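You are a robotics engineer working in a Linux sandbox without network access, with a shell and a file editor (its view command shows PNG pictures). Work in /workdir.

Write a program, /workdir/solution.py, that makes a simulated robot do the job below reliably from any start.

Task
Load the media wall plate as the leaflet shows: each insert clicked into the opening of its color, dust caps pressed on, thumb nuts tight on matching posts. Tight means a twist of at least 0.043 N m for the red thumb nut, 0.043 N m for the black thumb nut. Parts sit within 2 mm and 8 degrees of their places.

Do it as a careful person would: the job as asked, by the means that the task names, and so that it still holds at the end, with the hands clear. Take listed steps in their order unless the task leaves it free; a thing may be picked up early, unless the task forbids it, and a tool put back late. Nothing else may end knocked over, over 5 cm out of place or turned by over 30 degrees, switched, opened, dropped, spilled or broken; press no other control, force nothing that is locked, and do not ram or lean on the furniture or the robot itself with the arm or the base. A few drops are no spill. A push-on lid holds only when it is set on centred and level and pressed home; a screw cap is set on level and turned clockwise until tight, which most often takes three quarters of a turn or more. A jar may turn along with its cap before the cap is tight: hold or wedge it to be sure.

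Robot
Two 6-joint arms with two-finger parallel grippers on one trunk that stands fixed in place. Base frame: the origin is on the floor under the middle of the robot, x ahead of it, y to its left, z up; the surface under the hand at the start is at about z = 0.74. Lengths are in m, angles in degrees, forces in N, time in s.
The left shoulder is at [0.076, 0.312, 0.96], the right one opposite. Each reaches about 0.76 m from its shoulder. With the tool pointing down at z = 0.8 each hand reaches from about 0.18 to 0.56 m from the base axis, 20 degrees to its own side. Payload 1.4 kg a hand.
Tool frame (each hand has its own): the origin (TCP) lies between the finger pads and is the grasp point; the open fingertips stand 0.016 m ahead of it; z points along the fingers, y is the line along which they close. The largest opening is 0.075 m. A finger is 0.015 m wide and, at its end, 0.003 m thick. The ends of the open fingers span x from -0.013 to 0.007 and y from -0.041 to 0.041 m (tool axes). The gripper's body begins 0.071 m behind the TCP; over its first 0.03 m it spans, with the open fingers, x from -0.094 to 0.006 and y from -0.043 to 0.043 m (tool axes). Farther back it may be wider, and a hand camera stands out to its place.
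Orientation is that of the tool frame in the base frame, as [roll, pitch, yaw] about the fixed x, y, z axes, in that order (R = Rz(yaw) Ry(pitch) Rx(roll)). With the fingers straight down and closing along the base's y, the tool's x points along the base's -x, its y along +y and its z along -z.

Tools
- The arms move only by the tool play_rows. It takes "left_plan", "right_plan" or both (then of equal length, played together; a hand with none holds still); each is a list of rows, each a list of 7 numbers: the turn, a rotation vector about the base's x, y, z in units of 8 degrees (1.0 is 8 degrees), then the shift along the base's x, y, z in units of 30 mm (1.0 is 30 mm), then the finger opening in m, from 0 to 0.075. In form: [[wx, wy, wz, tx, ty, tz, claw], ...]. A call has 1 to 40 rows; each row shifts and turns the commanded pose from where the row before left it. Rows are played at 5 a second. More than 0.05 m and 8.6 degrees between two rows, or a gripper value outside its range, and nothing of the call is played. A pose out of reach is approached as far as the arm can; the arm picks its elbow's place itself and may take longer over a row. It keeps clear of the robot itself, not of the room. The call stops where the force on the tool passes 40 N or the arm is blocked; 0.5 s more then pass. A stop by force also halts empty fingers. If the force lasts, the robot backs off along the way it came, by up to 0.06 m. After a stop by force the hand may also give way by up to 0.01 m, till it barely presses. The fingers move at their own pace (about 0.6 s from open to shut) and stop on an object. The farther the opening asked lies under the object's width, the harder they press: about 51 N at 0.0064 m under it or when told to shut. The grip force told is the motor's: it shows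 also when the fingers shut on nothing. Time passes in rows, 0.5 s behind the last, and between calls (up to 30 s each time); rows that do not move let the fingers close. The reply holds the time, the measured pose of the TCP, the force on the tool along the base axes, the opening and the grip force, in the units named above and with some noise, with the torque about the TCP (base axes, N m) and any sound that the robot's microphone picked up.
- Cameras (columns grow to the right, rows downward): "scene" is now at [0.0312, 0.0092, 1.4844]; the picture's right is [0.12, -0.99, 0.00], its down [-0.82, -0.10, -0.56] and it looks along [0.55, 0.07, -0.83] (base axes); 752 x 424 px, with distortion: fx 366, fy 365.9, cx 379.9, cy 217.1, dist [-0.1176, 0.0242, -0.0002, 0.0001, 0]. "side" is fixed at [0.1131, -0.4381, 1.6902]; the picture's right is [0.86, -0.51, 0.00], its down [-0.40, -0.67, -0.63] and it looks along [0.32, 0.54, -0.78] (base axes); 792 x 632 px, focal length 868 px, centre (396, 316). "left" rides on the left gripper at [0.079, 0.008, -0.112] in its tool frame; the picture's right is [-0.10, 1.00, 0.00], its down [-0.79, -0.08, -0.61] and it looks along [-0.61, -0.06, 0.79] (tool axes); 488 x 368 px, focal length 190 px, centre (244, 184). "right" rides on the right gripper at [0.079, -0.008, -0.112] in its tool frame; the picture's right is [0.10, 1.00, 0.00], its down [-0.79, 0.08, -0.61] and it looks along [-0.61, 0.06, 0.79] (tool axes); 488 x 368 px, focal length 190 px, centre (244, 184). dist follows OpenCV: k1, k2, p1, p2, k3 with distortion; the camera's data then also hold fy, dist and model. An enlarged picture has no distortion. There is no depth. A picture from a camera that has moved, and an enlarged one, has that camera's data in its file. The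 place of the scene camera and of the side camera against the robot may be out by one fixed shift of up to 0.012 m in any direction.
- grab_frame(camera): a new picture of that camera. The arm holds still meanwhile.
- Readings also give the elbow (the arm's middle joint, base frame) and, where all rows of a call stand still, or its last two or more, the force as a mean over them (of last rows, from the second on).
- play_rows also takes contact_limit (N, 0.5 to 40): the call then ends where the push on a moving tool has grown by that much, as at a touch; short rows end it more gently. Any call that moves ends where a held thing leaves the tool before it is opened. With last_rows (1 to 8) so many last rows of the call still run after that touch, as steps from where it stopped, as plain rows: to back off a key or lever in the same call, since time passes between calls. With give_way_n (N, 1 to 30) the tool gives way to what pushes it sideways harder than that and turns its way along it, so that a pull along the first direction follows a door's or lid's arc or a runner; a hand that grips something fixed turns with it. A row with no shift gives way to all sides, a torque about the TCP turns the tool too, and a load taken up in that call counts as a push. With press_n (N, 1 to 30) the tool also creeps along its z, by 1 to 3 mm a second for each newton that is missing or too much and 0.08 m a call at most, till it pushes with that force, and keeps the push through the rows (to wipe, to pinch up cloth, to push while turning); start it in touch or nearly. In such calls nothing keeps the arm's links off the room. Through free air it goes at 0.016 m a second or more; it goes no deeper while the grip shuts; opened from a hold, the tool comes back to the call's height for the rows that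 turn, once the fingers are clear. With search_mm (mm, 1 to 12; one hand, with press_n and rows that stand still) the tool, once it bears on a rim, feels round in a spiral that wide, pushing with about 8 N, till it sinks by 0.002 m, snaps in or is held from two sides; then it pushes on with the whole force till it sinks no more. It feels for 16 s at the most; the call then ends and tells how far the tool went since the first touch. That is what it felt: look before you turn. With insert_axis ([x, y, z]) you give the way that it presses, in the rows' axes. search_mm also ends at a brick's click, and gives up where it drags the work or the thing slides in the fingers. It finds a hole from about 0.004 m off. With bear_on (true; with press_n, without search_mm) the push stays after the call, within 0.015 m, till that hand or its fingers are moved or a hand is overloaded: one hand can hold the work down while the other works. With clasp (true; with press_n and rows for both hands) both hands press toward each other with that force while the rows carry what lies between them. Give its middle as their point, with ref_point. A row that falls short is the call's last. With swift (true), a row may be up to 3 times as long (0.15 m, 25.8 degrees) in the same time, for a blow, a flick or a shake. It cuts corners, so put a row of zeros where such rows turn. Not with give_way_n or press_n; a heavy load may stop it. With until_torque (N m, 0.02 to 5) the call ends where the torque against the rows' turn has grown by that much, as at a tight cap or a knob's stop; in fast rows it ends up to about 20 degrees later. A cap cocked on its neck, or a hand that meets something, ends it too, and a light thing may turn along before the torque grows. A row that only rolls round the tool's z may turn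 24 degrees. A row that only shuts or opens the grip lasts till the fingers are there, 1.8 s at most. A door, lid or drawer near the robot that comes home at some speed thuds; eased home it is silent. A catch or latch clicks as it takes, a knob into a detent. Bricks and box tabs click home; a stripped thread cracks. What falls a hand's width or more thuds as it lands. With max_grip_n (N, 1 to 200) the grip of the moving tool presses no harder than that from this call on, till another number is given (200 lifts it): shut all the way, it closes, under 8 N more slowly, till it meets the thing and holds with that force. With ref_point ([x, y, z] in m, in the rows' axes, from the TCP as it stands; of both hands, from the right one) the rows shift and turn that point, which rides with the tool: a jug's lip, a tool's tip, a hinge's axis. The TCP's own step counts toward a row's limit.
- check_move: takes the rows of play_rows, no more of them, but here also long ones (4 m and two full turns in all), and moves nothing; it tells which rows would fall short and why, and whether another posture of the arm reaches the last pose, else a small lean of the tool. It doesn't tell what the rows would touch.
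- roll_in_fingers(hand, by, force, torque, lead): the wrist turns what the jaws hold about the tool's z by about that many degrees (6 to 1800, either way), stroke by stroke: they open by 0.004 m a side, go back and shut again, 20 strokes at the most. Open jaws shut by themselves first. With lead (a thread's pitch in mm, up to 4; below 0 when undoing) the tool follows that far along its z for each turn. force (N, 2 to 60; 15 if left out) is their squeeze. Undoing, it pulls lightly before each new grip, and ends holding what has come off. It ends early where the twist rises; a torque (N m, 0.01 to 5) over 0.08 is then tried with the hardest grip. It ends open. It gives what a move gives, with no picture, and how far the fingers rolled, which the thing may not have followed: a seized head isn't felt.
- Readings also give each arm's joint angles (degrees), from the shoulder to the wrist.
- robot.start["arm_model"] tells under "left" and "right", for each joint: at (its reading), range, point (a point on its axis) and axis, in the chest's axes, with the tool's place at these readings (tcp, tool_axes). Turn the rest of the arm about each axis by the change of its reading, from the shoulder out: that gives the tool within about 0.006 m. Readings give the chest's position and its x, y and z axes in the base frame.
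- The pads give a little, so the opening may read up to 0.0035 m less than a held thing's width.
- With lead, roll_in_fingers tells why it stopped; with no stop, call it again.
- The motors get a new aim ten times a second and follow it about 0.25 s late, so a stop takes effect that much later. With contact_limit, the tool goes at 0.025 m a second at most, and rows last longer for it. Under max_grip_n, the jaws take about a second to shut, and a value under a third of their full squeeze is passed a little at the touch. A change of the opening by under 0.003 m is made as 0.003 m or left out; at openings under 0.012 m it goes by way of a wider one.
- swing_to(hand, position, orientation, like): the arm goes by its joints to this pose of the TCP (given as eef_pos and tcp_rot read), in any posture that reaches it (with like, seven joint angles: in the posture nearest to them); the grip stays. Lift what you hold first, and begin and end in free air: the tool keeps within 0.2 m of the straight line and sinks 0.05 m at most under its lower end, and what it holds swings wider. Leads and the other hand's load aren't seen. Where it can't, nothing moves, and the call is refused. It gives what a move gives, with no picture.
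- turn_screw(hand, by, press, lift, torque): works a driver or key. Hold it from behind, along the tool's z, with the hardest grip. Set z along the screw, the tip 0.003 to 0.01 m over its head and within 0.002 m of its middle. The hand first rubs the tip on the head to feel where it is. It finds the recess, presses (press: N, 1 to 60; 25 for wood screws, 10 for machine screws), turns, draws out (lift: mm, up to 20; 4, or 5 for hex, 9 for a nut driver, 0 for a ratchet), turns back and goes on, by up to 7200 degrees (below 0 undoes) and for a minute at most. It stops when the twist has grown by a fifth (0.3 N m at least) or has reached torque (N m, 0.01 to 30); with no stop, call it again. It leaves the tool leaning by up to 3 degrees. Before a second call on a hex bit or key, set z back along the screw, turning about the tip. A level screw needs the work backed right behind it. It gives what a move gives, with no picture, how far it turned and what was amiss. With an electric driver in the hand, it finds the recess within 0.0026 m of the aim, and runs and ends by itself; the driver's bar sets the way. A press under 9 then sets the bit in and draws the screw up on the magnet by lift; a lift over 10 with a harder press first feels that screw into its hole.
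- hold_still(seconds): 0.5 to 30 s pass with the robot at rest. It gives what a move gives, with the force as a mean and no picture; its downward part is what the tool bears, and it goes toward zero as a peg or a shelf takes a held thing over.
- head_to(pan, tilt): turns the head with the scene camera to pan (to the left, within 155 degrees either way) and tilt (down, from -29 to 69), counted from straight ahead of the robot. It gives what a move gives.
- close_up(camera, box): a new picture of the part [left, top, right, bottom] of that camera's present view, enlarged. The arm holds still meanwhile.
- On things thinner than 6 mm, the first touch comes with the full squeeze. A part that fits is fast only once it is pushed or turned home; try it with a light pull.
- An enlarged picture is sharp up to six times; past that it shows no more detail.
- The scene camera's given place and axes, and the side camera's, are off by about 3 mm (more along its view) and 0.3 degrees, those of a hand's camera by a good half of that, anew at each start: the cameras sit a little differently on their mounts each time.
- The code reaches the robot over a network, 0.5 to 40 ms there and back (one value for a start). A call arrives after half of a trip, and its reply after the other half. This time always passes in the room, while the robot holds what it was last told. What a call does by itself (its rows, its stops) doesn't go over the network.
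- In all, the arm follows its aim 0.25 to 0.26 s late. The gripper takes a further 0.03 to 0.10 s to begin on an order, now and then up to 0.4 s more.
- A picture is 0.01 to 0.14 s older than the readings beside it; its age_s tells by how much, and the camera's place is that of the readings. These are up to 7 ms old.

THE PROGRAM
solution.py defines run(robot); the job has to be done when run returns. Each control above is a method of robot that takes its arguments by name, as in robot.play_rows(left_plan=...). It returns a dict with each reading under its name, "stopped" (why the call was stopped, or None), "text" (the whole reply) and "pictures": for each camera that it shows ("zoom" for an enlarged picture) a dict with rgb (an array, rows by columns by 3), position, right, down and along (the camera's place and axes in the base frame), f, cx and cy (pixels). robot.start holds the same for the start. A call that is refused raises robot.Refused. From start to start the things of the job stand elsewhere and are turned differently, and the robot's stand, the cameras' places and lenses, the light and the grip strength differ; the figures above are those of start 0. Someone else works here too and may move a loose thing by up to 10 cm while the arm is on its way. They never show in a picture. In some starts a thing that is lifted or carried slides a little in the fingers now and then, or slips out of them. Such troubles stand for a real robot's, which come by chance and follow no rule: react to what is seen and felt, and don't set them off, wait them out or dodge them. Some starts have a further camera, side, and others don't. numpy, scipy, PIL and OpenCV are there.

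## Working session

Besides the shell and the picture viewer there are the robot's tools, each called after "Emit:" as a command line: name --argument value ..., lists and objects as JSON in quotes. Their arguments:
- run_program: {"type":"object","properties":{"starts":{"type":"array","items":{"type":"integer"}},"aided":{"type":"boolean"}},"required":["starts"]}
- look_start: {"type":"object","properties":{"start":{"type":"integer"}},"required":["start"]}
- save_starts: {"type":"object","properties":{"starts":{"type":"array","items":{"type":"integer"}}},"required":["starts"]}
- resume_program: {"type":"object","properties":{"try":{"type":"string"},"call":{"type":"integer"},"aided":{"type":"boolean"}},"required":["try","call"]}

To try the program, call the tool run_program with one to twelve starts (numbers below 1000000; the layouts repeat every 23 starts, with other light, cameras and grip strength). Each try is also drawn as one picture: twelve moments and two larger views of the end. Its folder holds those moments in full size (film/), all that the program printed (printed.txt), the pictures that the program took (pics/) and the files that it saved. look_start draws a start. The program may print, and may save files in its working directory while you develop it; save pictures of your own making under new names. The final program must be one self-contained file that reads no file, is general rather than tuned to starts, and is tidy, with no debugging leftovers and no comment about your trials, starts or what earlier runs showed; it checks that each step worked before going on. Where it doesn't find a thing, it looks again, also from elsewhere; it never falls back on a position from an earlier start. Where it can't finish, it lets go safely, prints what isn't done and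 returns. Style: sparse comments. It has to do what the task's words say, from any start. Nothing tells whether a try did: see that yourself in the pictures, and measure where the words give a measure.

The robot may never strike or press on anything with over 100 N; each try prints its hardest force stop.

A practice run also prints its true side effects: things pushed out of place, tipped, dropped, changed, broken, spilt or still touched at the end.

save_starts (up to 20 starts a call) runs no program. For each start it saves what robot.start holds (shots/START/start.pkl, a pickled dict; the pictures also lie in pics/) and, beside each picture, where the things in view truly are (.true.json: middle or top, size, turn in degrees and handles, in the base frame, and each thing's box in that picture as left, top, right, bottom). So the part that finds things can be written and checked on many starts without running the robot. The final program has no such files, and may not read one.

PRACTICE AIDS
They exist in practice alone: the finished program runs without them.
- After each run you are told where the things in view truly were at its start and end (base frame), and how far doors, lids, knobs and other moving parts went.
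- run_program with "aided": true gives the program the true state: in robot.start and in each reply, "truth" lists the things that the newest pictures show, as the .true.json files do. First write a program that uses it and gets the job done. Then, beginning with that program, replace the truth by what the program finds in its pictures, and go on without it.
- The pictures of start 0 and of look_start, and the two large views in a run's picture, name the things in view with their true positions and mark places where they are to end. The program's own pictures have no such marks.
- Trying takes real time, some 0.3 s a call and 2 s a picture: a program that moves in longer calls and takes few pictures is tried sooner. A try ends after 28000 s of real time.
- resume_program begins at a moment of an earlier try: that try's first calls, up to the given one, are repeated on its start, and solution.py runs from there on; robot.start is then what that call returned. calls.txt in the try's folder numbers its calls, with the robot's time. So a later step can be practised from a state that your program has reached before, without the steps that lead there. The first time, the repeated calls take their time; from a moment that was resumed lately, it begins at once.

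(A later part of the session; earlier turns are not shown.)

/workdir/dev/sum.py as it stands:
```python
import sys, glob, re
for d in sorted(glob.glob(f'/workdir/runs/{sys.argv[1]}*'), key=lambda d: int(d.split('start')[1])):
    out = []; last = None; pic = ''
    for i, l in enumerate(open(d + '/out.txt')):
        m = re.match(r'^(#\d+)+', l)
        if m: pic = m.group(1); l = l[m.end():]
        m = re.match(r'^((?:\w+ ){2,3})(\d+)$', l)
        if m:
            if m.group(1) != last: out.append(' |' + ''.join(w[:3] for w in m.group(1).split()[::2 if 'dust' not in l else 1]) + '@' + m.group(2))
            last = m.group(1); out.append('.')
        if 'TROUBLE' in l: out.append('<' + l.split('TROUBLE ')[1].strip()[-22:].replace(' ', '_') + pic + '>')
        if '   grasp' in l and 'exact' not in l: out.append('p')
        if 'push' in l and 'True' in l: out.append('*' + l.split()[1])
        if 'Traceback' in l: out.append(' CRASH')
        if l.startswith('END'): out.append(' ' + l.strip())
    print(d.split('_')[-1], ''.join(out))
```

Emit:
run_program --starts '[58,59,60,61,62,63,64,65,69,71,74,76]' --aided true

```text
start 58: the program ran to its end; ended at 2484 s after 1794 calls; force stops 0; side effects: none; picture: runs/033_start58/film.png
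truly, at the start (base frame, m): wall plate holder middle [0.561, 0.028, 0.76], turned -88.0 degrees; grey video coupler middle [0.534, 0.329, 0.783], turned -68.0 degrees; orange data jack middle [0.552, 0.283, 0.782], turned -68.0 degrees; blue data jack middle [0.571, 0.236, 0.782], turned -68.0 degrees; black speaker post middle [0.527, -0.142, 0.76], turned -28.0 degrees; white coax coupler middle [0.611, -0.221, 0.748], turned -93.0 degrees; red speaker post middle [0.453, -0.139, 0.75], turned -174.0 degrees; dust cap middle [0.478, 0.329, 0.758], turned 175.0 degrees; dust cap middle [0.52, 0.202, 0.758], turned -175.0 degrees; red thumb nut middle [0.461, -0.218, 0.747], turned -104.0 degrees; black thumb nut middle [0.608, -0.293, 0.748], turned -112.0 degrees; jack parts board middle [0.523, 0.271, 0.758], turned -68.0 degrees; post parts board middle [0.54, -0.21, 0.758], turned -90.0 degrees
truly, at the end (base frame, m): wall plate holder middle [0.561, 0.028, 0.76], turned -89.0 degrees; grey video coupler middle [0.54, 0.028, 0.788], turned -88.0 degrees; orange data jack middle [0.539, 0.074, 0.786], turned -90.0 degrees; blue data jack middle [0.581, 0.075, 0.786], turned -89.0 degrees; black speaker post middle [0.541, -0.018, 0.783], turned -89.0 degrees; white coax coupler middle [0.582, 0.029, 0.783], turned 92.0 degrees; red speaker post middle [0.583, -0.017, 0.783], turned -89.0 degrees; dust cap middle [0.539, 0.074, 0.8], turned 92.0 degrees; dust cap middle [0.581, 0.075, 0.8], turned -89.0 degrees; red thumb nut middle [0.583, -0.017, 0.802], turned 159.0 degrees; black thumb nut middle [0.541, -0.018, 0.802], turned -83.0 degrees; jack parts board middle [0.523, 0.27, 0.758], turned -68.0 degrees
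The wall plate is loaded.

start 59: the program ran to its end; ended at 2249 s after 1568 calls; force stops 0; side effects: none; picture: runs/033_start59/film.png
truly, at the start (base frame, m): wall plate holder middle [0.552, 0.033, 0.76], turned -100.0 degrees; grey video coupler middle [0.568, 0.344, 0.783], turned -73.0 degrees; orange data jack middle [0.583, 0.296, 0.782], turned -73.0 degrees; blue data jack middle [0.598, 0.248, 0.782], turned -73.0 degrees; black speaker post middle [0.532, -0.184, 0.76], turned 54.0 degrees; white coax coupler middle [0.572, -0.21, 0.779], turned -90.0 degrees; red speaker post middle [0.572, -0.26, 0.778], turned -90.0 degrees; dust cap middle [0.467, 0.261, 0.746], turned -56.0 degrees; dust cap middle [0.522, 0.311, 0.758], turned 8.0 degrees; red thumb nut middle [0.537, -0.141, 0.76], turned 6.0 degrees; black thumb nut middle [0.502, -0.099, 0.748], turned -106.0 degrees; jack parts board middle [0.553, 0.287, 0.758], turned -73.0 degrees
truly, at the end (base frame, m): wall plate holder middle [0.552, 0.033, 0.76], turned -100.0 degrees; grey video coupler middle [0.531, 0.036, 0.788], turned -101.0 degrees; orange data jack middle [0.54, 0.082, 0.786], turned -100.0 degrees; blue data jack middle [0.581, 0.074, 0.786], turned -101.0 degrees; black speaker post middle [0.523, -0.009, 0.783], turned -101.0 degrees; white coax coupler middle [0.573, 0.029, 0.783], turned -100.0 degrees; red speaker post middle [0.564, -0.017, 0.783], turned -101.0 degrees; dust cap middle [0.581, 0.074, 0.8], turned 79.0 degrees; dust cap middle [0.54, 0.082, 0.8], turned 81.0 degrees; red thumb nut middle [0.564, -0.017, 0.802], turned -58.0 degrees; black thumb nut middle [0.523, -0.009, 0.802], turned -152.0 degrees
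The wall plate is loaded.

start 60: the program ran to its end; ended at 2375 s after 1650 calls; force stops 0; side effects: none; picture: runs/033_start60/film.png
truly, at the start (base frame, m): wall plate holder middle [0.544, -0.08, 0.76], turned -86.0 degrees; grey video coupler middle [0.564, 0.232, 0.783], turned -81.0 degrees; orange data jack middle [0.572, 0.183, 0.782], turned -81.0 degrees; blue data jack middle [0.58, 0.134, 0.782], turned -81.0 degrees; black speaker post middle [0.533, -0.25, 0.76], turned 57.0 degrees; white coax coupler middle [0.619, -0.327, 0.75], turned -31.0 degrees; red speaker post middle [0.572, -0.36, 0.778], turned -90.0 degrees; dust cap middle [0.471, 0.17, 0.753], turned 63.0 degrees; dust cap middle [0.47, 0.076, 0.746], turned 56.0 degrees; red thumb nut middle [0.52, -0.289, 0.76], turned 76.0 degrees; black thumb nut middle [0.51, -0.34, 0.76], turned -90.0 degrees; jack parts board middle [0.541, 0.178, 0.758], turned -81.0 degrees; post parts board middle [0.54, -0.31, 0.758], turned -90.0 degrees
truly, at the end (base frame, m): wall plate holder middle [0.544, -0.08, 0.76], turned -87.0 degrees; grey video coupler middle [0.523, -0.082, 0.788], turned -86.0 degrees; orange data jack middle [0.52, -0.036, 0.786], turned -87.0 degrees; blue data jack middle [0.562, -0.033, 0.786], turned -88.0 degrees; black speaker post middle [0.526, -0.128, 0.783], turned 94.0 degrees; white coax coupler middle [0.565, -0.079, 0.783], turned -87.0 degrees; red speaker post middle [0.567, -0.125, 0.783], turned -86.0 degrees; dust cap middle [0.52, -0.036, 0.8], turned 92.0 degrees; dust cap middle [0.562, -0.033, 0.8], turned -88.0 degrees; red thumb nut middle [0.567, -0.125, 0.802], turned 144.0 degrees; black thumb nut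 middle [0.526, -0.128, 0.802], turned 165.0 degrees; post parts board middle [0.539, -0.31, 0.758], turned -90.0 degrees
The wall plate is loaded.

start 61: the program ran to its end; ended at 2846 s after 2113 calls; force stops 0; side effects: none; picture: runs/033_start61/film.png
truly, at the start (base frame, m): wall plate holder middle [0.54, 0.02, 0.76], turned -90.0 degrees; grey video coupler middle [0.572, 0.3, 0.783], turned -90.0 degrees; orange data jack middle [0.572, 0.25, 0.782], turned -90.0 degrees; blue data jack middle [0.572, 0.2, 0.782], turned -90.0 degrees; black speaker post middle [0.545, -0.1, 0.75], turned 113.0 degrees; white coax coupler middle [0.649, -0.206, 0.748], turned 42.0 degrees; red speaker post middle [0.572, -0.26, 0.778], turned -90.0 degrees; dust cap middle [0.469, 0.338, 0.749], turned 180.0 degrees; dust cap middle [0.46, 0.258, 0.749], turned -129.0 degrees; red thumb nut middle [0.472, -0.22, 0.748], turned -47.0 degrees; black thumb nut middle [0.51, -0.24, 0.76], turned -90.0 degrees; post parts board middle [0.54, -0.21, 0.758], turned -90.0 degrees; jack parts board middle [0.54, 0.25, 0.758], turned -90.0 degrees
truly, at the end (base frame, m): wall plate holder middle [0.54, 0.02, 0.76], turned -90.0 degrees; grey video coupler middle [0.519, 0.02, 0.788], turned -90.0 degrees; orange data jack middle [0.519, 0.066, 0.786], turned -90.0 degrees; blue data jack middle [0.561, 0.066, 0.786], turned -89.0 degrees; black speaker post middle [0.519, -0.026, 0.783], turned -90.0 degrees; white coax coupler middle [0.561, 0.02, 0.783], turned 89.0 degrees; red speaker post middle [0.561, -0.026, 0.783], turned -91.0 degrees; dust cap middle [0.561, 0.066, 0.8], turned 91.0 degrees; dust cap middle [0.519, 0.066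, 0.8], turned -91.0 degrees; red thumb nut middle [0.561, -0.026, 0.802], turned -61.0 degrees; black thumb nut middle [0.519, -0.026, 0.802], turned 37.0 degrees
The wall plate is loaded.

start 62: the program ran to its end; ended at 2547 s after 1750 calls; force stops 0; side effects: none; picture: runs/033_start62/film.png
truly, at the start (base frame, m): wall plate holder middle [0.591, -0.002, 0.76], turned -87.0 degrees; grey video coupler middle [0.569, 0.307, 0.783], turned -88.0 degrees; orange data jack middle [0.571, 0.257, 0.782], turned -88.0 degrees; blue data jack middle [0.573, 0.207, 0.782], turned -88.0 degrees; black speaker post middle [0.513, -0.141, 0.76], turned 154.0 degrees; white coax coupler middle [0.572, -0.21, 0.779], turned -90.0 degrees; red speaker post middle [0.532, -0.219, 0.76], turned 71.0 degrees; dust cap middle [0.483, 0.364, 0.746], turned 88.0 degrees; dust cap middle [0.641, 0.285, 0.746], turned -110.0 degrees; red thumb nut middle [0.611, -0.16, 0.747], turned 44.0 degrees; black thumb nut middle [0.487, -0.217, 0.76], turned -109.0 degrees; jack parts board middle [0.539, 0.256, 0.758], turned -88.0 degrees; post parts board middle [0.54, -0.21, 0.758], turned -90.0 degrees
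truly, at the end (base frame, m): wall plate holder middle [0.591, -0.002, 0.76], turned -87.0 degrees; grey video coupler middle [0.57, -0.004, 0.788], turned -88.0 degrees; orange data jack middle [0.568, 0.042, 0.787], turned -87.0 degrees; blue data jack middle [0.61, 0.045, 0.787], turned -88.0 degrees; black speaker post middle [0.573, -0.05, 0.783], turned 94.0 degrees; white coax coupler middle [0.612, -0.001, 0.783], turned -89.0 degrees; red speaker post middle [0.615, -0.047, 0.783], turned 93.0 degrees; dust cap middle [0.568, 0.042, 0.8], turned -87.0 degrees; dust cap middle [0.61, 0.045, 0.8], turned 92.0 degrees; red thumb nut middle [0.615, -0.047, 0.802], turned 132.0 degrees; black thumb nut middle [0.573, -0.05, 0.802], turned -173.0 degrees
The wall plate is loaded.

start 63: the program ran to its end; ended at 1985 s after 1284 calls; force stops 0; side effects: none; picture: runs/033_start63/film.png
truly, at the start (base frame, m): wall plate holder middle [0.541, -0.036, 0.76], turned -86.0 degrees; grey video coupler middle [0.572, 0.249, 0.783], turned -92.0 degrees; orange data jack middle [0.57, 0.199, 0.782], turned -92.0 degrees; blue data jack middle [0.568, 0.149, 0.782], turned -92.0 degrees; black speaker post middle [0.499, -0.192, 0.76], turned -12.0 degrees; white coax coupler middle [0.625, -0.263, 0.748], turned -88.0 degrees; red speaker post middle [0.572, -0.31, 0.778], turned -90.0 degrees; dust cap middle [0.486, 0.297, 0.749], turned -136.0 degrees; dust cap middle [0.512, 0.234, 0.758], turned -149.0 degrees; red thumb nut middle [0.461, -0.272, 0.747], turned -90.0 degrees; black thumb nut middle [0.51, -0.29, 0.76], turned -90.0 degrees; jack parts board middle [0.538, 0.201, 0.758], turned -92.0 degrees; post parts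 board middle [0.54, -0.26, 0.758], turned -90.0 degrees
truly, at the end (base frame, m): wall plate holder middle [0.541, -0.036, 0.76], turned -86.0 degrees; grey video coupler middle [0.52, -0.038, 0.788], turned -86.0 degrees; orange data jack middle [0.517, 0.008, 0.786], turned -86.0 degrees; blue data jack middle [0.559, 0.011, 0.786], turned -86.0 degrees; black speaker post middle [0.523, -0.084, 0.783], turned -88.0 degrees; white coax coupler middle [0.562, -0.035, 0.783], turned -86.0 degrees; red speaker post middle [0.565, -0.081, 0.783], turned -86.0 degrees; dust cap middle [0.559, 0.011, 0.8], turned 93.0 degrees; dust cap middle [0.517, 0.008, 0.8], turned -86.0 degrees; red thumb nut middle [0.565, -0.081, 0.802], turned 116.0 degrees; black thumb nut middle [0.523, -0.084, 0.802], turned -174.0 degrees
The wall plate is loaded.

start 64: the program ran to its end; ended at 2165 s after 1440 calls; force stops 0; side effects: none; picture: runs/033_start64/film.png
truly, at the start (base frame, m): wall plate holder middle [0.578, 0.013, 0.76], turned -93.0 degrees; grey video coupler middle [0.572, 0.3, 0.783], turned -90.0 degrees; orange data jack middle [0.572, 0.25, 0.782], turned -90.0 degrees; blue data jack middle [0.572, 0.2, 0.782], turned -90.0 degrees; black speaker post middle [0.534, -0.14, 0.76], turned -2.0 degrees; white coax coupler middle [0.572, -0.21, 0.779], turned -90.0 degrees; red speaker post middle [0.494, -0.132, 0.76], turned 107.0 degrees; dust cap middle [0.528, 0.337, 0.754], turned 145.0 degrees; dust cap middle [0.458, 0.208, 0.749], turned 62.0 degrees; red thumb nut middle [0.509, -0.21, 0.76], turned -124.0 degrees; black thumb nut middle [0.61, -0.198, 0.748], turned -146.0 degrees; jack parts board middle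 [0.54, 0.25, 0.758], turned -90.0 degrees; post parts board middle [0.54, -0.21, 0.758], turned -90.0 degrees
truly, at the end (base frame, m): wall plate holder middle [0.578, 0.013, 0.76], turned -93.0 degrees; grey video coupler middle [0.557, 0.014, 0.788], turned -93.0 degrees; orange data jack middle [0.559, 0.06, 0.786], turned -94.0 degrees; blue data jack middle [0.601, 0.057, 0.787], turned -92.0 degrees; black speaker post middle [0.554, -0.032, 0.783], turned -93.0 degrees; white coax coupler middle [0.599, 0.012, 0.783], turned -93.0 degrees; red speaker post middle [0.596, -0.034, 0.783], turned -93.0 degrees; dust cap middle [0.559, 0.06, 0.8], turned 86.0 degrees; dust cap middle [0.601, 0.057, 0.8], turned 86.0 degrees; red thumb nut middle [0.596, -0.034, 0.802], turned 159.0 degrees; black thumb nut middle [0.554, -0.032, 0.802], turned 141.0 degrees
The wall plate is loaded.

start 65: the program ran to its end; ended at 2074 s after 1392 calls; force stops 0; side effects: none; picture: runs/033_start65/film.png
truly, at the start (base frame, m): wall plate holder middle [0.552, 0.077, 0.76], turned -97.0 degrees; grey video coupler middle [0.583, 0.347, 0.783], turned -92.0 degrees; orange data jack middle [0.582, 0.297, 0.782], turned -92.0 degrees; blue data jack middle [0.58, 0.247, 0.782], turned -92.0 degrees; black speaker post middle [0.465, -0.174, 0.752], turned -178.0 degrees; white coax coupler middle [0.572, -0.16, 0.779], turned -90.0 degrees; red speaker post middle [0.572, -0.21, 0.778], turned -90.0 degrees; dust cap middle [0.472, 0.33, 0.746], turned 0.0 degrees; dust cap middle [0.501, 0.256, 0.758], turned 145.0 degrees; red thumb nut middle [0.528, -0.106, 0.76], turned 103.0 degrees; black thumb nut middle [0.51, -0.19, 0.76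], turned -90.0 degrees; jack parts board middle [0.55, 0.298, 0.758], turned -92.0 degrees
truly, at the end (base frame, m): wall plate holder middle [0.552, 0.077, 0.76], turned -97.0 degrees; grey video coupler middle [0.531, 0.079, 0.788], turned -97.0 degrees; orange data jack middle [0.537, 0.125, 0.786], turned -98.0 degrees; blue data jack middle [0.578, 0.12, 0.786], turned -98.0 degrees; black speaker post middle [0.525, 0.034, 0.783], turned 83.0 degrees; white coax coupler middle [0.572, 0.074, 0.783], turned -98.0 degrees; red speaker post middle [0.567, 0.028, 0.783], turned -98.0 degrees; dust cap middle [0.578, 0.12, 0.8], turned 84.0 degrees; dust cap middle [0.537, 0.125, 0.8], turned 83.0 degrees; red thumb nut middle [0.567, 0.028, 0.802], turned 60.0 degrees; black thumb nut middle [0.525, 0.034, 0.802], turned -30.0 degrees
The wall plate is loaded.

start 69: the program ran to its end; ended at 2248 s after 1486 calls; force stops 0; side effects: none; picture: runs/033_start69/film.png
truly, at the start (base frame, m): wall plate holder middle [0.55, 0.063, 0.76], turned -81.0 degrees; grey video coupler middle [0.564, 0.361, 0.783], turned -88.0 degrees; orange data jack middle [0.566, 0.311, 0.782], turned -88.0 degrees; blue data jack middle [0.568, 0.261, 0.782], turned -88.0 degrees; black speaker post middle [0.642, -0.134, 0.748], turned -106.0 degrees; white coax coupler middle [0.532, -0.164, 0.76], turned 93.0 degrees; red speaker post middle [0.644, -0.179, 0.748], turned 82.0 degrees; dust cap middle [0.567, 0.219, 0.752], turned -10.0 degrees; dust cap middle [0.534, 0.362, 0.758], turned 4.0 degrees; red thumb nut middle [0.438, -0.155, 0.748], turned 10.0 degrees; black thumb nut middle [0.485, -0.091, 0.76], turned 163.0 degrees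; jack parts board middle [0.534, 0.31, 0.758], turned -88.0 degrees; post parts board middle [0.54, -0.16, 0.758], turned -90.0 degrees
truly, at the end (base frame, m): wall plate holder middle [0.549, 0.063, 0.76], turned -81.0 degrees; grey video coupler middle [0.529, 0.06, 0.788], turned -81.0 degrees; orange data jack middle [0.522, 0.105, 0.786], turned -81.0 degrees; blue data jack middle [0.563, 0.112, 0.786], turned -81.0 degrees; black speaker post middle [0.536, 0.014, 0.783], turned -81.0 degrees; white coax coupler middle [0.57, 0.066, 0.783], turned 97.0 degrees; red speaker post middle [0.577, 0.021, 0.783], turned 97.0 degrees; dust cap middle [0.563, 0.112, 0.8], turned 99.0 degrees; dust cap middle [0.522, 0.105, 0.8], turned 100.0 degrees; red thumb nut middle [0.577, 0.021, 0.802], turned 46.0 degrees; black thumb nut middle [0.536, 0.014, 0.802], turned 157.0 degrees; jack parts board middle [0.54, 0.313, 0.758], turned -91.0 degrees
The wall plate is loaded.

start 71: the program ran to its end; ended at 2278 s after 1557 calls; force stops 0; side effects: none; picture: runs/033_start71/film.png
truly, at the start (base frame, m): wall plate holder middle [0.549, 0.037, 0.76], turned -96.0 degrees; grey video coupler middle [0.572, 0.3, 0.783], turned -90.0 degrees; orange data jack middle [0.572, 0.25, 0.782], turned -90.0 degrees; blue data jack middle [0.572, 0.2, 0.782], turned -90.0 degrees; black speaker post middle [0.481, -0.182, 0.76], turned 177.0 degrees; white coax coupler middle [0.617, -0.237, 0.75], turned 4.0 degrees; red speaker post middle [0.491, -0.116, 0.748], turned -155.0 degrees; dust cap middle [0.581, 0.345, 0.749], turned 176.0 degrees; dust cap middle [0.487, 0.275, 0.758], turned -32.0 degrees; red thumb nut middle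 [0.567, -0.341, 0.747], turned 159.0 degrees; black thumb nut middle [0.519, -0.198, 0.76], turned -110.0 degrees; post parts board middle [0.54, -0.21, 0.758], turned -90.0 degrees; jack parts board middle [0.54, 0.25, 0.758], turned -90.0 degrees
truly, at the end (base frame, m): wall plate holder middle [0.549, 0.037, 0.76], turned -97.0 degrees; grey video coupler middle [0.528, 0.039, 0.788], turned -96.0 degrees; orange data jack middle [0.533, 0.085, 0.786], turned -96.0 degrees; blue data jack middle [0.575, 0.08, 0.786], turned -97.0 degrees; black speaker post middle [0.523, -0.007, 0.783], turned 83.0 degrees; white coax coupler middle [0.57, 0.034, 0.783], turned 85.0 degrees; red speaker post middle [0.565, -0.011, 0.783], turned 85.0 degrees; dust cap middle [0.533, 0.085, 0.8], turned -95.0 degrees; dust cap middle [0.575, 0.08, 0.8], turned -97.0 degrees; red thumb nut middle [0.565, -0.011, 0.802], turned 48.0 degrees; black thumb nut middle [0.523, -0.007, 0.802], turned -168.0 degrees
The wall plate is loaded.

start 74: the program ran to its end; ended at 2081 s after 1366 calls; force stops 0; side effects: none; picture: runs/033_start74/film.png
truly, at the start (base frame, m): wall plate holder middle [0.544, -0.019, 0.76], turned -85.0 degrees; grey video coupler middle [0.58, 0.247, 0.783], turned -102.0 degrees; orange data jack middle [0.569, 0.198, 0.782], turned -102.0 degrees; blue data jack middle [0.559, 0.149, 0.782], turned -102.0 degrees; black speaker post middle [0.526, -0.222, 0.76], turned -75.0 degrees; white coax coupler middle [0.505, -0.164, 0.751], turned 85.0 degrees; red speaker post middle [0.615, -0.275, 0.748], turned 92.0 degrees; dust cap middle [0.604, 0.141, 0.746], turned -144.0 degrees; dust cap middle [0.502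, 0.182, 0.758], turned -102.0 degrees; red thumb nut middle [0.482, -0.214, 0.76], turned 8.0 degrees; black thumb nut middle [0.51, -0.29, 0.76], turned -90.0 degrees; jack parts board middle [0.538, 0.205, 0.758], turned -102.0 degrees; post parts board middle [0.54, -0.26, 0.758], turned -90.0 degrees
truly, at the end (base frame, m): wall plate holder middle [0.544, -0.02, 0.76], turned -85.0 degrees; grey video coupler middle [0.523, -0.021, 0.788], turned -86.0 degrees; orange data jack middle [0.519, 0.024, 0.786], turned -85.0 degrees; blue data jack middle [0.561, 0.028, 0.786], turned -84.0 degrees; black speaker post middle [0.527, -0.067, 0.783], turned -85.0 degrees; white coax coupler middle [0.565, -0.018, 0.783], turned -85.0 degrees; red speaker post middle [0.569, -0.064, 0.783], turned -86.0 degrees; dust cap middle [0.519, 0.024, 0.8], turned -85.0 degrees; dust cap middle [0.561, 0.028, 0.8], turned -84.0 degrees; red thumb nut middle [0.569, -0.064, 0.802], turned -77.0 degrees; black thumb nut middle [0.527, -0.067, 0.802], turned -130.0 degrees
The wall plate is loaded.

start 76: the program ran to its end; ended at 2725 s after 1890 calls; force stops 1, the hardest at 48 N; side effects: none; picture: runs/033_start76/film.png
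truly, at the start (base frame, m): wall plate holder middle [0.549, 0.126, 0.76], turned -98.0 degrees; grey video coupler middle [0.572, 0.4, 0.783], turned -90.0 degrees; orange data jack middle [0.572, 0.35, 0.782], turned -90.0 degrees; blue data jack middle [0.572, 0.3, 0.782], turned -90.0 degrees; black speaker post middle [0.612, -0.103, 0.748], turned -114.0 degrees; white coax coupler middle [0.476, -0.001, 0.75], turned 115.0 degrees; red speaker post middle [0.572, -0.16, 0.778], turned -90.0 degrees; dust cap middle [0.459, 0.283, 0.749], turned -32.0 degrees; dust cap middle [0.498, 0.421, 0.758], turned 168.0 degrees; red thumb nut middle [0.51, -0.08, 0.76], turned -90.0 degrees; black thumb nut middle [0.51, -0.14, 0.76], turned -90.0 degrees; jack parts board middle [0.54, 0.35, 0.758], turned -90.0 degrees
truly, at the end (base frame, m): wall plate holder middle [0.483, 0.02, 0.76], turned -62.0 degrees; grey video coupler middle [0.465, 0.01, 0.788], turned -63.0 degrees; orange data jack middle [0.443, 0.05, 0.788], turned -62.0 degrees; blue data jack middle [0.48, 0.071, 0.786], turned -63.0 degrees; black speaker post middle [0.486, -0.03, 0.783], turned -61.0 degrees; white coax coupler middle [0.502, 0.03, 0.783], turned -61.0 degrees; red speaker post middle [0.523, -0.01, 0.783], turned -61.0 degrees; dust cap middle [0.48, 0.071, 0.8], turned 118.0 degrees; dust cap middle [0.443, 0.049, 0.802], turned 118.0 degrees; red thumb nut middle [0.523, -0.01, 0.802], turned -57.0 degrees; black thumb nut middle [0.486, -0.03, 0.802], turned 80.0 degrees; jack parts board middle [0.539, 0.35, 0.758], turned -90.0 degrees
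The wall plate is loaded.
```

```bash
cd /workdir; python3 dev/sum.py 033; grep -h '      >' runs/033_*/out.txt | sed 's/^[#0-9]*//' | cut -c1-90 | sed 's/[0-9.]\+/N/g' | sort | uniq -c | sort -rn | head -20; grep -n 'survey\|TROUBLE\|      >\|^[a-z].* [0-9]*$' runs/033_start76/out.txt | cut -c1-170
```

```text
start58  |blujac@92..*26 |orajac@215.*26 |whicou@291...*14 |grecou@481.*26 |redpos@576. |blapos@955....*29 |duscap@1213.*26.*23 |rednut@1386.. |blanut@1941.. END real 3376 cpu 242
start59  |blujac@93.*20 |orajac@173.*20 |whicou@243..*23 |grecou@383.*26 |redpos@452.*23 |blapos@558...*17 |duscap@929...*26.*20 |rednut@1251.. |blanut@1739... END real 3024 cpu 216
start60  |blujac@86.*20 |orajac@186.*20 |whicou@270...*17 |grecou@453..*26 |redpos@606.*26 |blapos@715...*23 |duscap@903...*26.*23 |rednut@1432.. |blanut@1881.. END real 3216 cpu 231
start61  |blujac@84.*20 |orajac@166.*26 |whicou@246....*23 |grecou@462.*23 |redpos@529.*20 |blapos@648...*26 |duscap@850...*26..*23 |rednut@1121.. |blanut@1577.<it_did_not_go_in#307>..<it_is_not_on_its_post#327>... END real 3890 cpu 306
start62  |blujac@89.*29 |orajac@198.*29 |whicou@289..*29 |grecou@431.*26 |redpos@515..<s_now_the_measured_one#82>...*26 |blapos@800...*20 |duscap@1024...*26...*20 |rednut@1456.p<not_where_it_should_be#226>.. |blanut@2062.. END real 3279 cpu 247
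start63  |blujac@82.*20 |orajac@167.*23 |whicou@248...*20 |grecou@483.*26 |redpos@565.*20 |blapos@672...*23 |duscap@867..*20.*23 |rednut@1061.. |blanut@1536.. END real 2653 cpu 183
start64  |blujac@93.*26 |orajac@183.*20 |whicou@260..*17 |grecou@389.*26 |redpos@464...*20 |blapos@652...*17 |duscap@906..*20.*20 |rednut@1105.. |blanut@1573.... END real 2876 cpu 206
start65  |blujac@92.*29 |orajac@177.*26 |whicou@247..*17 |grecou@407.*26 |redpos@476..*20 |blapos@622....*26 |duscap@931.*23.*26 |rednut@1097.. |blanut@1577.<not_where_it_should_be#221>.. END real 2808 cpu 210
start69  |blujac@85.*26 |orajac@174.*20 |whicou@234...*23 |grecou@410.*26 |redpos@485...*20 |blapos@738...*20 |duscap@906.p..*26.<not_where_it_should_be#174>.*29 |rednut@1216... |blanut@1747.. END real 2941 cpu 210
start71  |blujac@91.*17 |orajac@192.*20 |whicou@266...*26 |grecou@498.*26 |redpos@579.<s_now_the_measured_one#97>...*26 |blapos@831...*26 |duscap@1033.*26.p..*26 |rednut@1284... |blanut@1799.. END real 3024 cpu 235
start74  |blujac@87.*26 |orajac@177.*20 |whicou@246...*14 |grecou@453.*26 |redpos@561.<not_where_it_should_be#83>.p..*23 |blapos@778...*23 |duscap@962.*26.p<s_now_the_measured_one#162>.*26 |rednut@1177.. |blanut@1654.. END real 2764 cpu 202
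start76  |blujac@88.*26 |orajac@181.*26 |whicou@273..*26 |grecou@424.*26 |redpos@513..*23 |blapos@695.p<s_now_the_measured_one#112>....*20 |duscap@985..*26.*23 |rednut@1179.. |blanut@1640.<not_where_it_should_be#278>.. END real 3688 cpu 275
     95       > heard: snap
      2       > stopped in row N (left hand): the held thing left the tool; the commanded pose is 
      1       > stopped in row N (right hand): the held thing left the tool; the commanded pose i
      1       > stopped in row N (left hand): the held thing left the tool; the commanded pose is
      1       > stopped in row N (left hand): the force on the tool passed its limit at N N (the 
      1       > heard: snap stopped in row N (left hand): the arm was blocked; the commanded pose 
1:survey holder [545.  126.4 780. ] boards [ 535.4 -109.6] [536.7 351.4] leaflet True
26:blue data jack 88
62:      > heard: snap
64:orange data jack 181
102:      > heard: snap
104:white coax coupler 273
143:white coax coupler 380
157:      > heard: snap
159:grey video coupler 424
193:      > heard: snap
195:red speaker post 513
232:red speaker post 643
246:      > heard: snap
248:black speaker post 695
258:      > stopped in row 12 (right hand): the held thing left the tool; the commanded pose is now the measured one
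259:   TROUBLE stopped in row 12 (right hand): the held thing left the tool; the commanded pose is now the measured one 
260:black speaker post 753
261:survey holder [545.  126.3 780. ] boards [ 534.  -109.7] [535.8 351.2] leaflet True
272:black speaker post 818
282:black speaker post 857
309:black speaker post 948
322:      > heard: snap
324:dust cap 985
336:dust cap 1031
366:      > heard: snap
368:dust cap 1118
392:      > heard: snap
394:red thumb nut 1179
418:red thumb nut 1262
599:#278   TROUBLE it is not where it should be 
600:      > stopped in row 6 (left hand): the force on the tool passed its limit at 48 N (the readings are from after the stop); the commanded pose is now the mea
605:black thumb nut 2232
606:survey holder [478.3  20.5 780. ] boards [ 552.1 -160.6] [535.7 351.2] leaflet True
637:black thumb nut 2345
```

View /workdir/runs/033_start76/film.png

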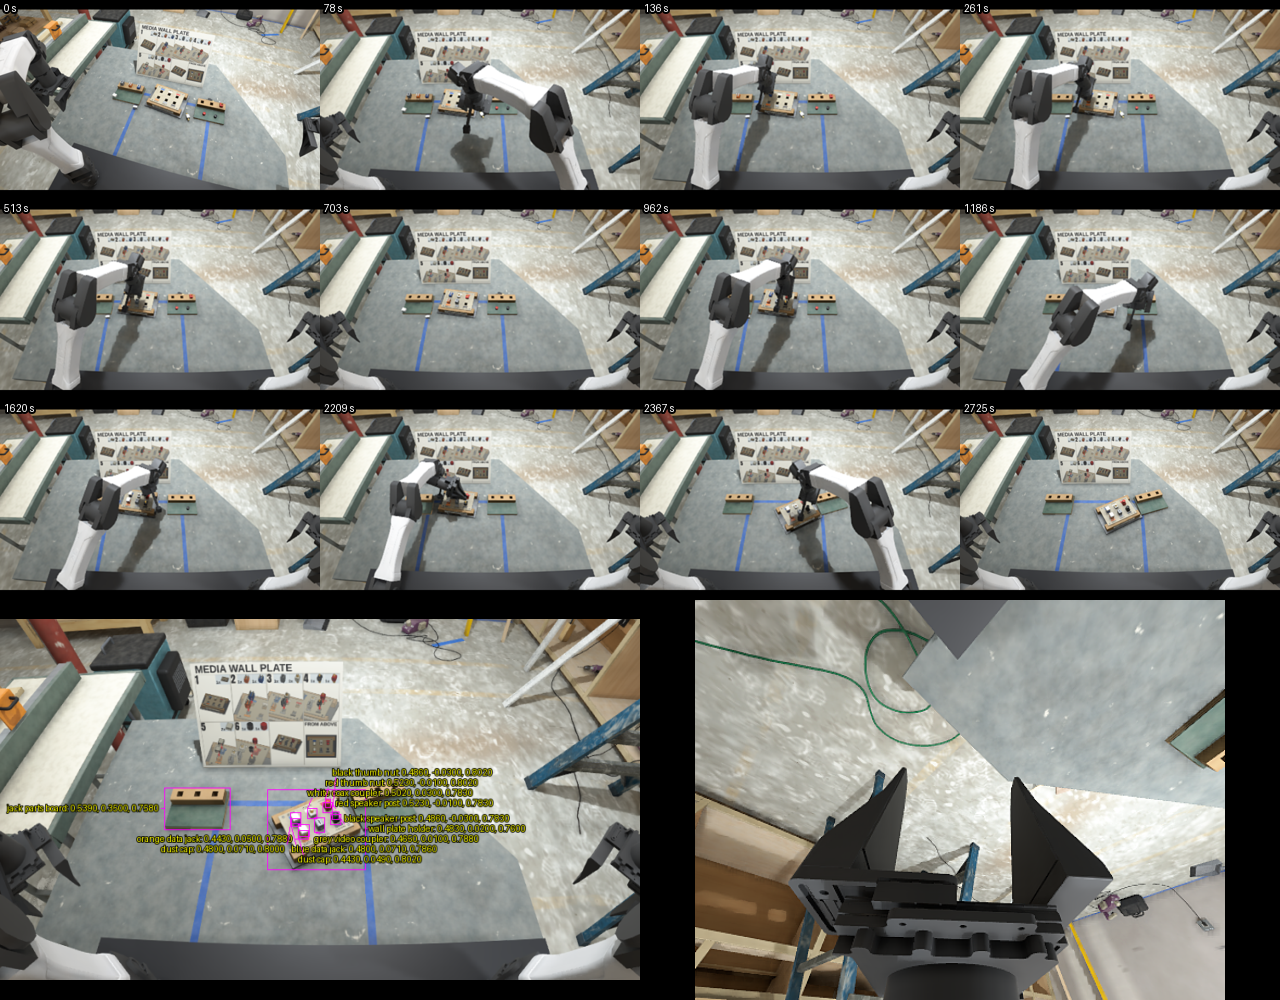

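```bash
cd /workdir && sed -n '/^black thumb nut 1640/,/^black thumb nut 2345/p' runs/033_start76/out.txt | grep -v 'stir' | cut -c1-165 | awk 'NR<=60 || NR>=95'; grep -n -A30 '^ *[0-9]*.* 22[0-2][0-9]\.' runs/033_start76/calls.txt | head -0; awk '{ if ($0 ~ /22[0-3][0-9]\./) print }' runs/033_start76/calls.txt | cut -c1-120 | head -30
```

```text
1628 2202.3 s play_rows
1629 2205.3 s play_rows
1630 2206.0 s play_rows
1631 2207.1 s hold_still
1632 2207.1 s close_up
1633 2209.2 s play_rows
1634 2210.1 s play_rows
1635 2211.1 s play_rows
1636 2212.0 s play_rows
1637 2212.9 s play_rows
1638 2213.9 s play_rows
1639 2214.9 s hold_still
1640 2215.0 s close_up
1641 2217.1 s hold_still
1642 2217.1 s close_up
1643 2218.4 s hold_still
1644 2220.0 s play_rows
1645 2223.5 s play_rows
1646 2230.3 s play_rows
1647 2231.9 s play_rows
1648 2233.0 s hold_still
1649 2234.4 s play_rows
1650 2235.2 s swing_to
1651 2236.2 s play_rows
```

```bash
cd /workdir && sed -n '478,640p' runs/033_start76/out.txt | grep -v 'stir' | cut -c1-160 | awk 'NR<=50 || NR>=88'
```

```text
#219   align [-3.6  0.9  0. ] over 13.9 [-2.3  1.4 -2. ] [-1.  -0.3 -0.8] true [-1.8  1.  25.1] tilt 3
   holder 0.47 [-0.  -0.   0.2  0.3 -0.2  0.7]
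#220   align [-1.9  0.4  0. ] over 11.1 [-2.6  1.3 -2.9] [-0.1 -0.1 -0.8] true [-0.9  2.1 23.1] tilt 3
   holder 0.47 [-0.1  0.1 -0.   0.2 -0.1  0.1]
#221   align [ 2.7 -0.9  0. ] over 11.1 [-2.3  0.3 -2.6] [ 1.6 -0.4 -0.9] true [-0.6  7.2 23.1] tilt 3
   holder 0.5 [ 0.  -0.1 -0.2 -0.4  0.1  0.1]
#222   align [-1.  -0.4  0. ] over 15.1 [-3.2  0.8 -2. ] [-0.1 -0.5 -0.9] true [-0.3  5.3 27.1] tilt 4
   holder 0.5 [ 0.   0.1  0.1  0.1  0.3 -1.2]
#223   align [-0.1 -0.1  0. ] over 15.6 [-2.4  0.3 -2.4] [-2.4 -0.2 -0.4] true [-1.3  5.1 27.1] tilt 2
   holder 0.5 [ 0.1 -0.1  0.   0.2  0.3  0.4]
#224   align [ 2.6 -1.1  0. ] over 18.1 [-2.6 -0.1 -2.6] [-1.4 -0.2 -0.6] true [-0.9  9.2 30.1] tilt 3
   holder 0.42 [-0.  -0.1  0.2 -0.4  0.4 -1.3]
#225   sight 0.48 50 odds 48 [ 0.2 -0.1 -0.3 -0.2  0.  -0.7] depth -0.5
#226   over seat [-5.2  1.4 -2.8  2.5  1.4 11.8] [-2.3  0.3  2.8] true [-1.2  4.1 12.1] tilt 5
   holder 0.45 [ 0.   0.3 -0.3 -0.4 -0.6  0.5]
#227   sight 0.53 47 odds 48 [ 0.4  0.7 -0.4  0.4  0.  -1. ] depth -1.0
#228   over seat [-5.8  1.1 -2.9  5.7  5.6 22.7] [-3.  -0.1  0.4] true [ 0.1  9.4 23.1] tilt 5
   attempt -1.0 1783
   holder 0.44 [-0.1 -0.3 -0.1  0.1 -0.1  0.2]
#229   sight 0.51 48 odds 48 [ 0.2  0.1 -0.3  0.7  0.2 -1.8] depth -2.0
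#230   align [-5.2  3.1  0. ] over 12.7 [-2.9  0.3 -0.7] [-1.3 -0.1 -0.6] true [-1.3 -2.  24.1] tilt 2
   holder 0.39 [ 0.3  0.1  0.1 -1.   0.3 -1.1]
#231   sight 0.5 56 odds 48 [-0.4  2.6  0.6  0.2  0.1 -1.2] depth -1.1
#232   align [-7.1  0.7  0. ] over 1.7 [-3.7  2.1 -2.3] [-3.9 -0.4  0.6] true [ 0.4 -6.8 13.1] tilt 4
   holder 0.51 [-0.4 -0.   0.2  1.1 -1.   1.1]
#233   align [1.1 0.3 0. ] over 26.8 [-0.5  0.4 -3.8] [-1.  -0.2 -0.1] true [ 1.1  9.5 38.1] tilt 1
   holder 0.4 [ 0.2 -0.  -0.  -0.6  0.2 -0.7]
#234   align [ 1.8 -1.   0. ] over 4.9 [-2.1  0.2 -4.4] [-3.4 -0.3  0.5] true [ 1.9  3.6 16.1] tilt 2
   holder 0.46 [-0.2  0.2  0.1  0.1 -0.1  0.6]
#235   align [-5.9  0.7  0. ] over 19.3 [-3.4  1.2 -3.6] [-2.3 -0.1 -0.1] true [ 2.3  0.6 31.1] tilt 5
   holder 0.4 [-0.1 -0.3 -0.1  0.6 -0.4  1.2]
#236   align [-0.9  0.5  0. ] over 13.6 [-2.9  0.8 -3.7] [ 0.4 -0.3 -0.9] true [ 1.9  3.6 25.1] tilt 5
   holder 0.49 [ 0.1  0.   0.2 -0.5  0.4 -0.9]
#237   align [ 2.3 -1.6  0. ] over 21.4 [-1.2 -0.8 -4.1] [-1.6 -0.2 -0.4] true [ 3.2  8.8 33.1] tilt 3
   holder 0.43 [ 0.   0.2 -0.3 -0.6  0.3 -1.5]
#238   sight 0.57 61 odds 48 [ 0.1  4.4 -0.2 -0.7  0.2  0. ] depth 0.4
#239   over seat [-2.3  3.1 -3.9  5.9 -0.7 12. ] [-3.2 -0.   4.5] true [ 4.   2.8 12.1] tilt 4
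   holder 0.41 [ 0.2  0.2  0.   0.6 -0.4  1.2]
#240   sight 0.55 58 odds 48 [-0.   0.1  0.1 -0.1  0.2  0.2] depth 0.2
#241   over seat [-2.7  2.7 -4.5  6.9  2.4 17.6] [-3.3 -0.1 -0.1] true [ 4.6  6.  17.1] tilt 4
   attempt 2.4 1893
   holder 0.39 [-0.1 -0.3  0.2  0.5 -0.2  0.7]
#242   sight 0.53 55 odds 48 [-0.2  0.8  0.1 -0.9  0.3  0. ] depth 0.5
#243   align [ 0.8 -0.8  0. ] over 12.1 [-0.9  0.5 -1.5] [-1.  -0.5 -0.8] true [-0.5  6.2 23.1] tilt 2
   holder 0.38 [ 0.1 -0.1 -0.1 -0.1  0.1 -0.2]
#244   sight 0.51 56 odds 48 [-0.2 -0.   0.5 -0.5 -0.1  0.2] depth 0.4
#245   align [-0.6  0.3  0. ] over 13.8 [-1.6  0.9 -2.9] [ 0.5 -0.1 -0.2] true [-2.3  5.  25.1] tilt 3
   holder 0.4 [-0.   0.1  0.  -0.3  0.1 -0.3]
#246   align [-3.1  0.4  0. ] over 18.7 [-2.1  0.9 -3.9] [-2.4 -0.5 -0.5] true [-2.2  4.  30.1] tilt 3
   holder 0.4 [-0.5 -0.7 -0.  -0.6  0.2 -0.5]
   holder 0.39 [ 0.2  1.1  0.6  0.2 -0.   0.1]
#268   sight 0.42 13 odds 48 [ 0.1 -1.  -0.2 -1.5 -0.7 -1.3] depth -0.2
#269   align [-1.7  0.2  0. ] over 5.1 [-2.1 -1.3 -3.5] [-3.4 -0.8  0.6] true [-0.9  2.1 15.1] tilt 1
   holder 0.37 [-0.1 -0.9 -0.5 -0.2  0.1 -0.1]
#270   sight 0.47 82 odds 48 [-0.4  2.4  0.3  1.7  1.2 -0.4] depth -1.3
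#271   align [-0.2  0.1  0. ] over 40.6 [ 1.  -0.5 -3.7] [-3.3 -0.5 -0. ] true [-1.5 13.2 52.1] tilt 2
   holder 0.44 [-0.4 -0.2  0.1  1.  -0.4  1.7]
#272   align [-3.5 -0.6  0. ] over 29.7 [-0.2 -0.2 -4.7] [ 3.4  0.4 -0.4] true [-0.6  7.2 41.1] tilt 1
   holder 0.39 [ 0.1  0.1  0.1 -0.2  0.1  0.1]
#273   align [-1.7 -0.8  0. ] over 20.7 [-0.6 -0.1 -4.9] [ 0.8  0.4 -0.8] true [-0.5  6.2 32.1] tilt 1
   holder 0.4 [ 0.  -0.6 -0.1 -0.3  0.1 -0.7]
#274   align [-1.9 -0.6  0. ] over 20.3 [-1.3  0.3 -4.8] [ 2.1  0.3 -0.9] true [-0.3  5.3 31.1] tilt 1
   holder 0.4 [ 0.2  0.5  0.1  0.4 -0.1 -0.1]
#275   align [-2.3  0.2  0. ] over 16.5 [-0.9 -0.1 -5.1] [ 2.2  0.1 -0.8] true [-1.2  4.1 28.1] tilt 1
   holder 0.42 [-0.3  0.2  0.1  0.1 -0.   0.6]
#276   align [-2.   0.1  0. ] over 19.3 [-0.8  0.2 -5. ] [ 2.4 -0.1 -0.8] true [-1.3  5.1 31.1] tilt 1
   holder 0.42 [ 0.7  0.2 -0.4 -1.  -0.  -1.9]
#277   sight 0.0 0 odds 48 [ 0.  0. -0.  0.  0.  0.] depth 0.0
#278   TROUBLE it is not where it should be 
      > stopped in row 6 (left hand): the force on the tool passed its limit at 48 N (the readings are from after the stop); the commanded pose is now the mea
   RECOVERY FAILED ^^^^^^^^^^^^^^^^^^^^^^^^^^^^^^^^^^^^^^
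  File "solution.py", line 812, in play
    raise Trouble(self.reply['stopped'])
<run_path>.Trouble: stopped in row 6 (left hand): the force on the tool passed its limit at 48 N (the readings are from after the stop); the commanded pose is n
black thumb nut 2232
survey holder [478.3  20.5 780. ] boards [ 552.1 -160.6] [535.7 351.2] leaflet True
   register 0 0.69 [-0.  -0.3 -0.1 -0.5 -0.6  1.6]
#279   register 1 0.65 [-0.  -0.1  0.1 -4.2  0.5  0.8]
#280#281   inspect [72, 71, 68, 65, 63] 72 True [-0.5  0.6  0.8  1.3 -1.  -0.8] err [ 0.2 -0.8 -0.7] tilt 1/0
   odds 27
   grasp right 43/40/0 w 16.1 spare 5 cost 0.12 exact 
   sight 0.48 78 odds 56 [-1.3  1.2 -1.2  4.6  3.8  2.3] depth 0.8
#282   sight 0.44 77 odds 76 [-0.1 -1.2 -0.4 -1.9 -0.5 -0.8] depth 0.1
#283   sight 0.42 67 odds 87 [ 0.5 -0.5  0.4  0.3 -2.4  0.2] depth -0.1
#284   gripped [-0.3  0.9 -0.1  2.7  1.6  0.6] gap 15.2 of 16.1 [0.1 0.1 1.2]
   sight 0.55 66 odds 94 [ 0.  -0.3 -0.2  3.5  0.3  0.3] depth -1.5
#285   to -17/39/0 [481.5 -29.9 801.9] True
   holder 0.57 [-0.3  0.2 -0.1 -2.9  1.7 -1.4]
#286   attempt 0.7 2297
   holder 0.56 [ 0.  -0.2 -0.   0.1  0.3  0.1]
#287   sight 0.61 75 odds 106 [ 0.1  0.7 -0.1  0.9 -0.3 -0.7] depth -1.1
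#288   align [-0.7 -1.2  0. ] over 4.0 [-0.8  0.7 -0. ] [-0.2 -0.5  0.8] true [-0.5  0.1 16.1] tilt 2
   holder 0.57 [-0.   0.  -0.   0.2 -0.3  0.1]
#289   sight 0.58 73 odds 117 [ 0.1 -0.1 -0.1  0.5 -0.3 -0.6] depth -0.8
#290   align [-1.5 -1.2  0. ] over 2.1 [-0.8  0.8 -0.5] [0.2 0.6 0.5] true [-0.1 -1.3 13.1] tilt 2
   holder 0.55 [ 0.  -0.3 -0.3  1.3 -1.2  1.8]
#291   align [0.1 1.5 0. ] over 2.8 [-0.6  1.   0.8] [ 1.   1.3 -0.4] true [-1.8  1.9 14.1] tilt 2
   holder 0.56 [ 0.1  0.1  0.1  0.2  0.1 -0. ]
#292   align [-0.3 -0.5  0. ] over 3.3 [-0.7  0.5  0.5] [ 1.3  1.1 -0.6] true [-0.5  0.1 15.1] tilt 2
   holder 0.56 [-0.1  0.2  0.  -1.  -0.1 -2.4]
#293   sight 0.55 67 odds 135 [-0.1 -0.1  0.1  0.2  0.  -0.1] depth -0.2
#294   over seat [-0.9  0.4  0.4  0.6 -0.2 10.6] [-0.4  0.1  1.9] true [ 0.4 -0.4 11.1] tilt 2
   holder 0.55 [-0.1 -0.1 -0.   0.1  0.7  1.4]
#295   sight 0.54 65 odds 152 [-0.1 -2.   0.1 -0.  -0.   0.4] depth 0.3
#296   over seat [ 0.5 -0.7  0.5  0.5  0.3  6.3] [-1.1 -0.9  0.2] true [-0.5  0.1  6.1] tilt 0
black thumb nut 2345
   strokes right 85/25/0 -20/25/0 [ 0.4  1.4  0.9  1.2  1.1  0.9 -0.5 -1.6 -1.2 -1.3 -1.  -0.9]
   holder 0.52 [ 0.1  0.2 -0.1  1.3 -3.2 -0.7]
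#297   holder 0.48 [-0.  -0.2 -0.1 -0.7  0.   1. ]
```

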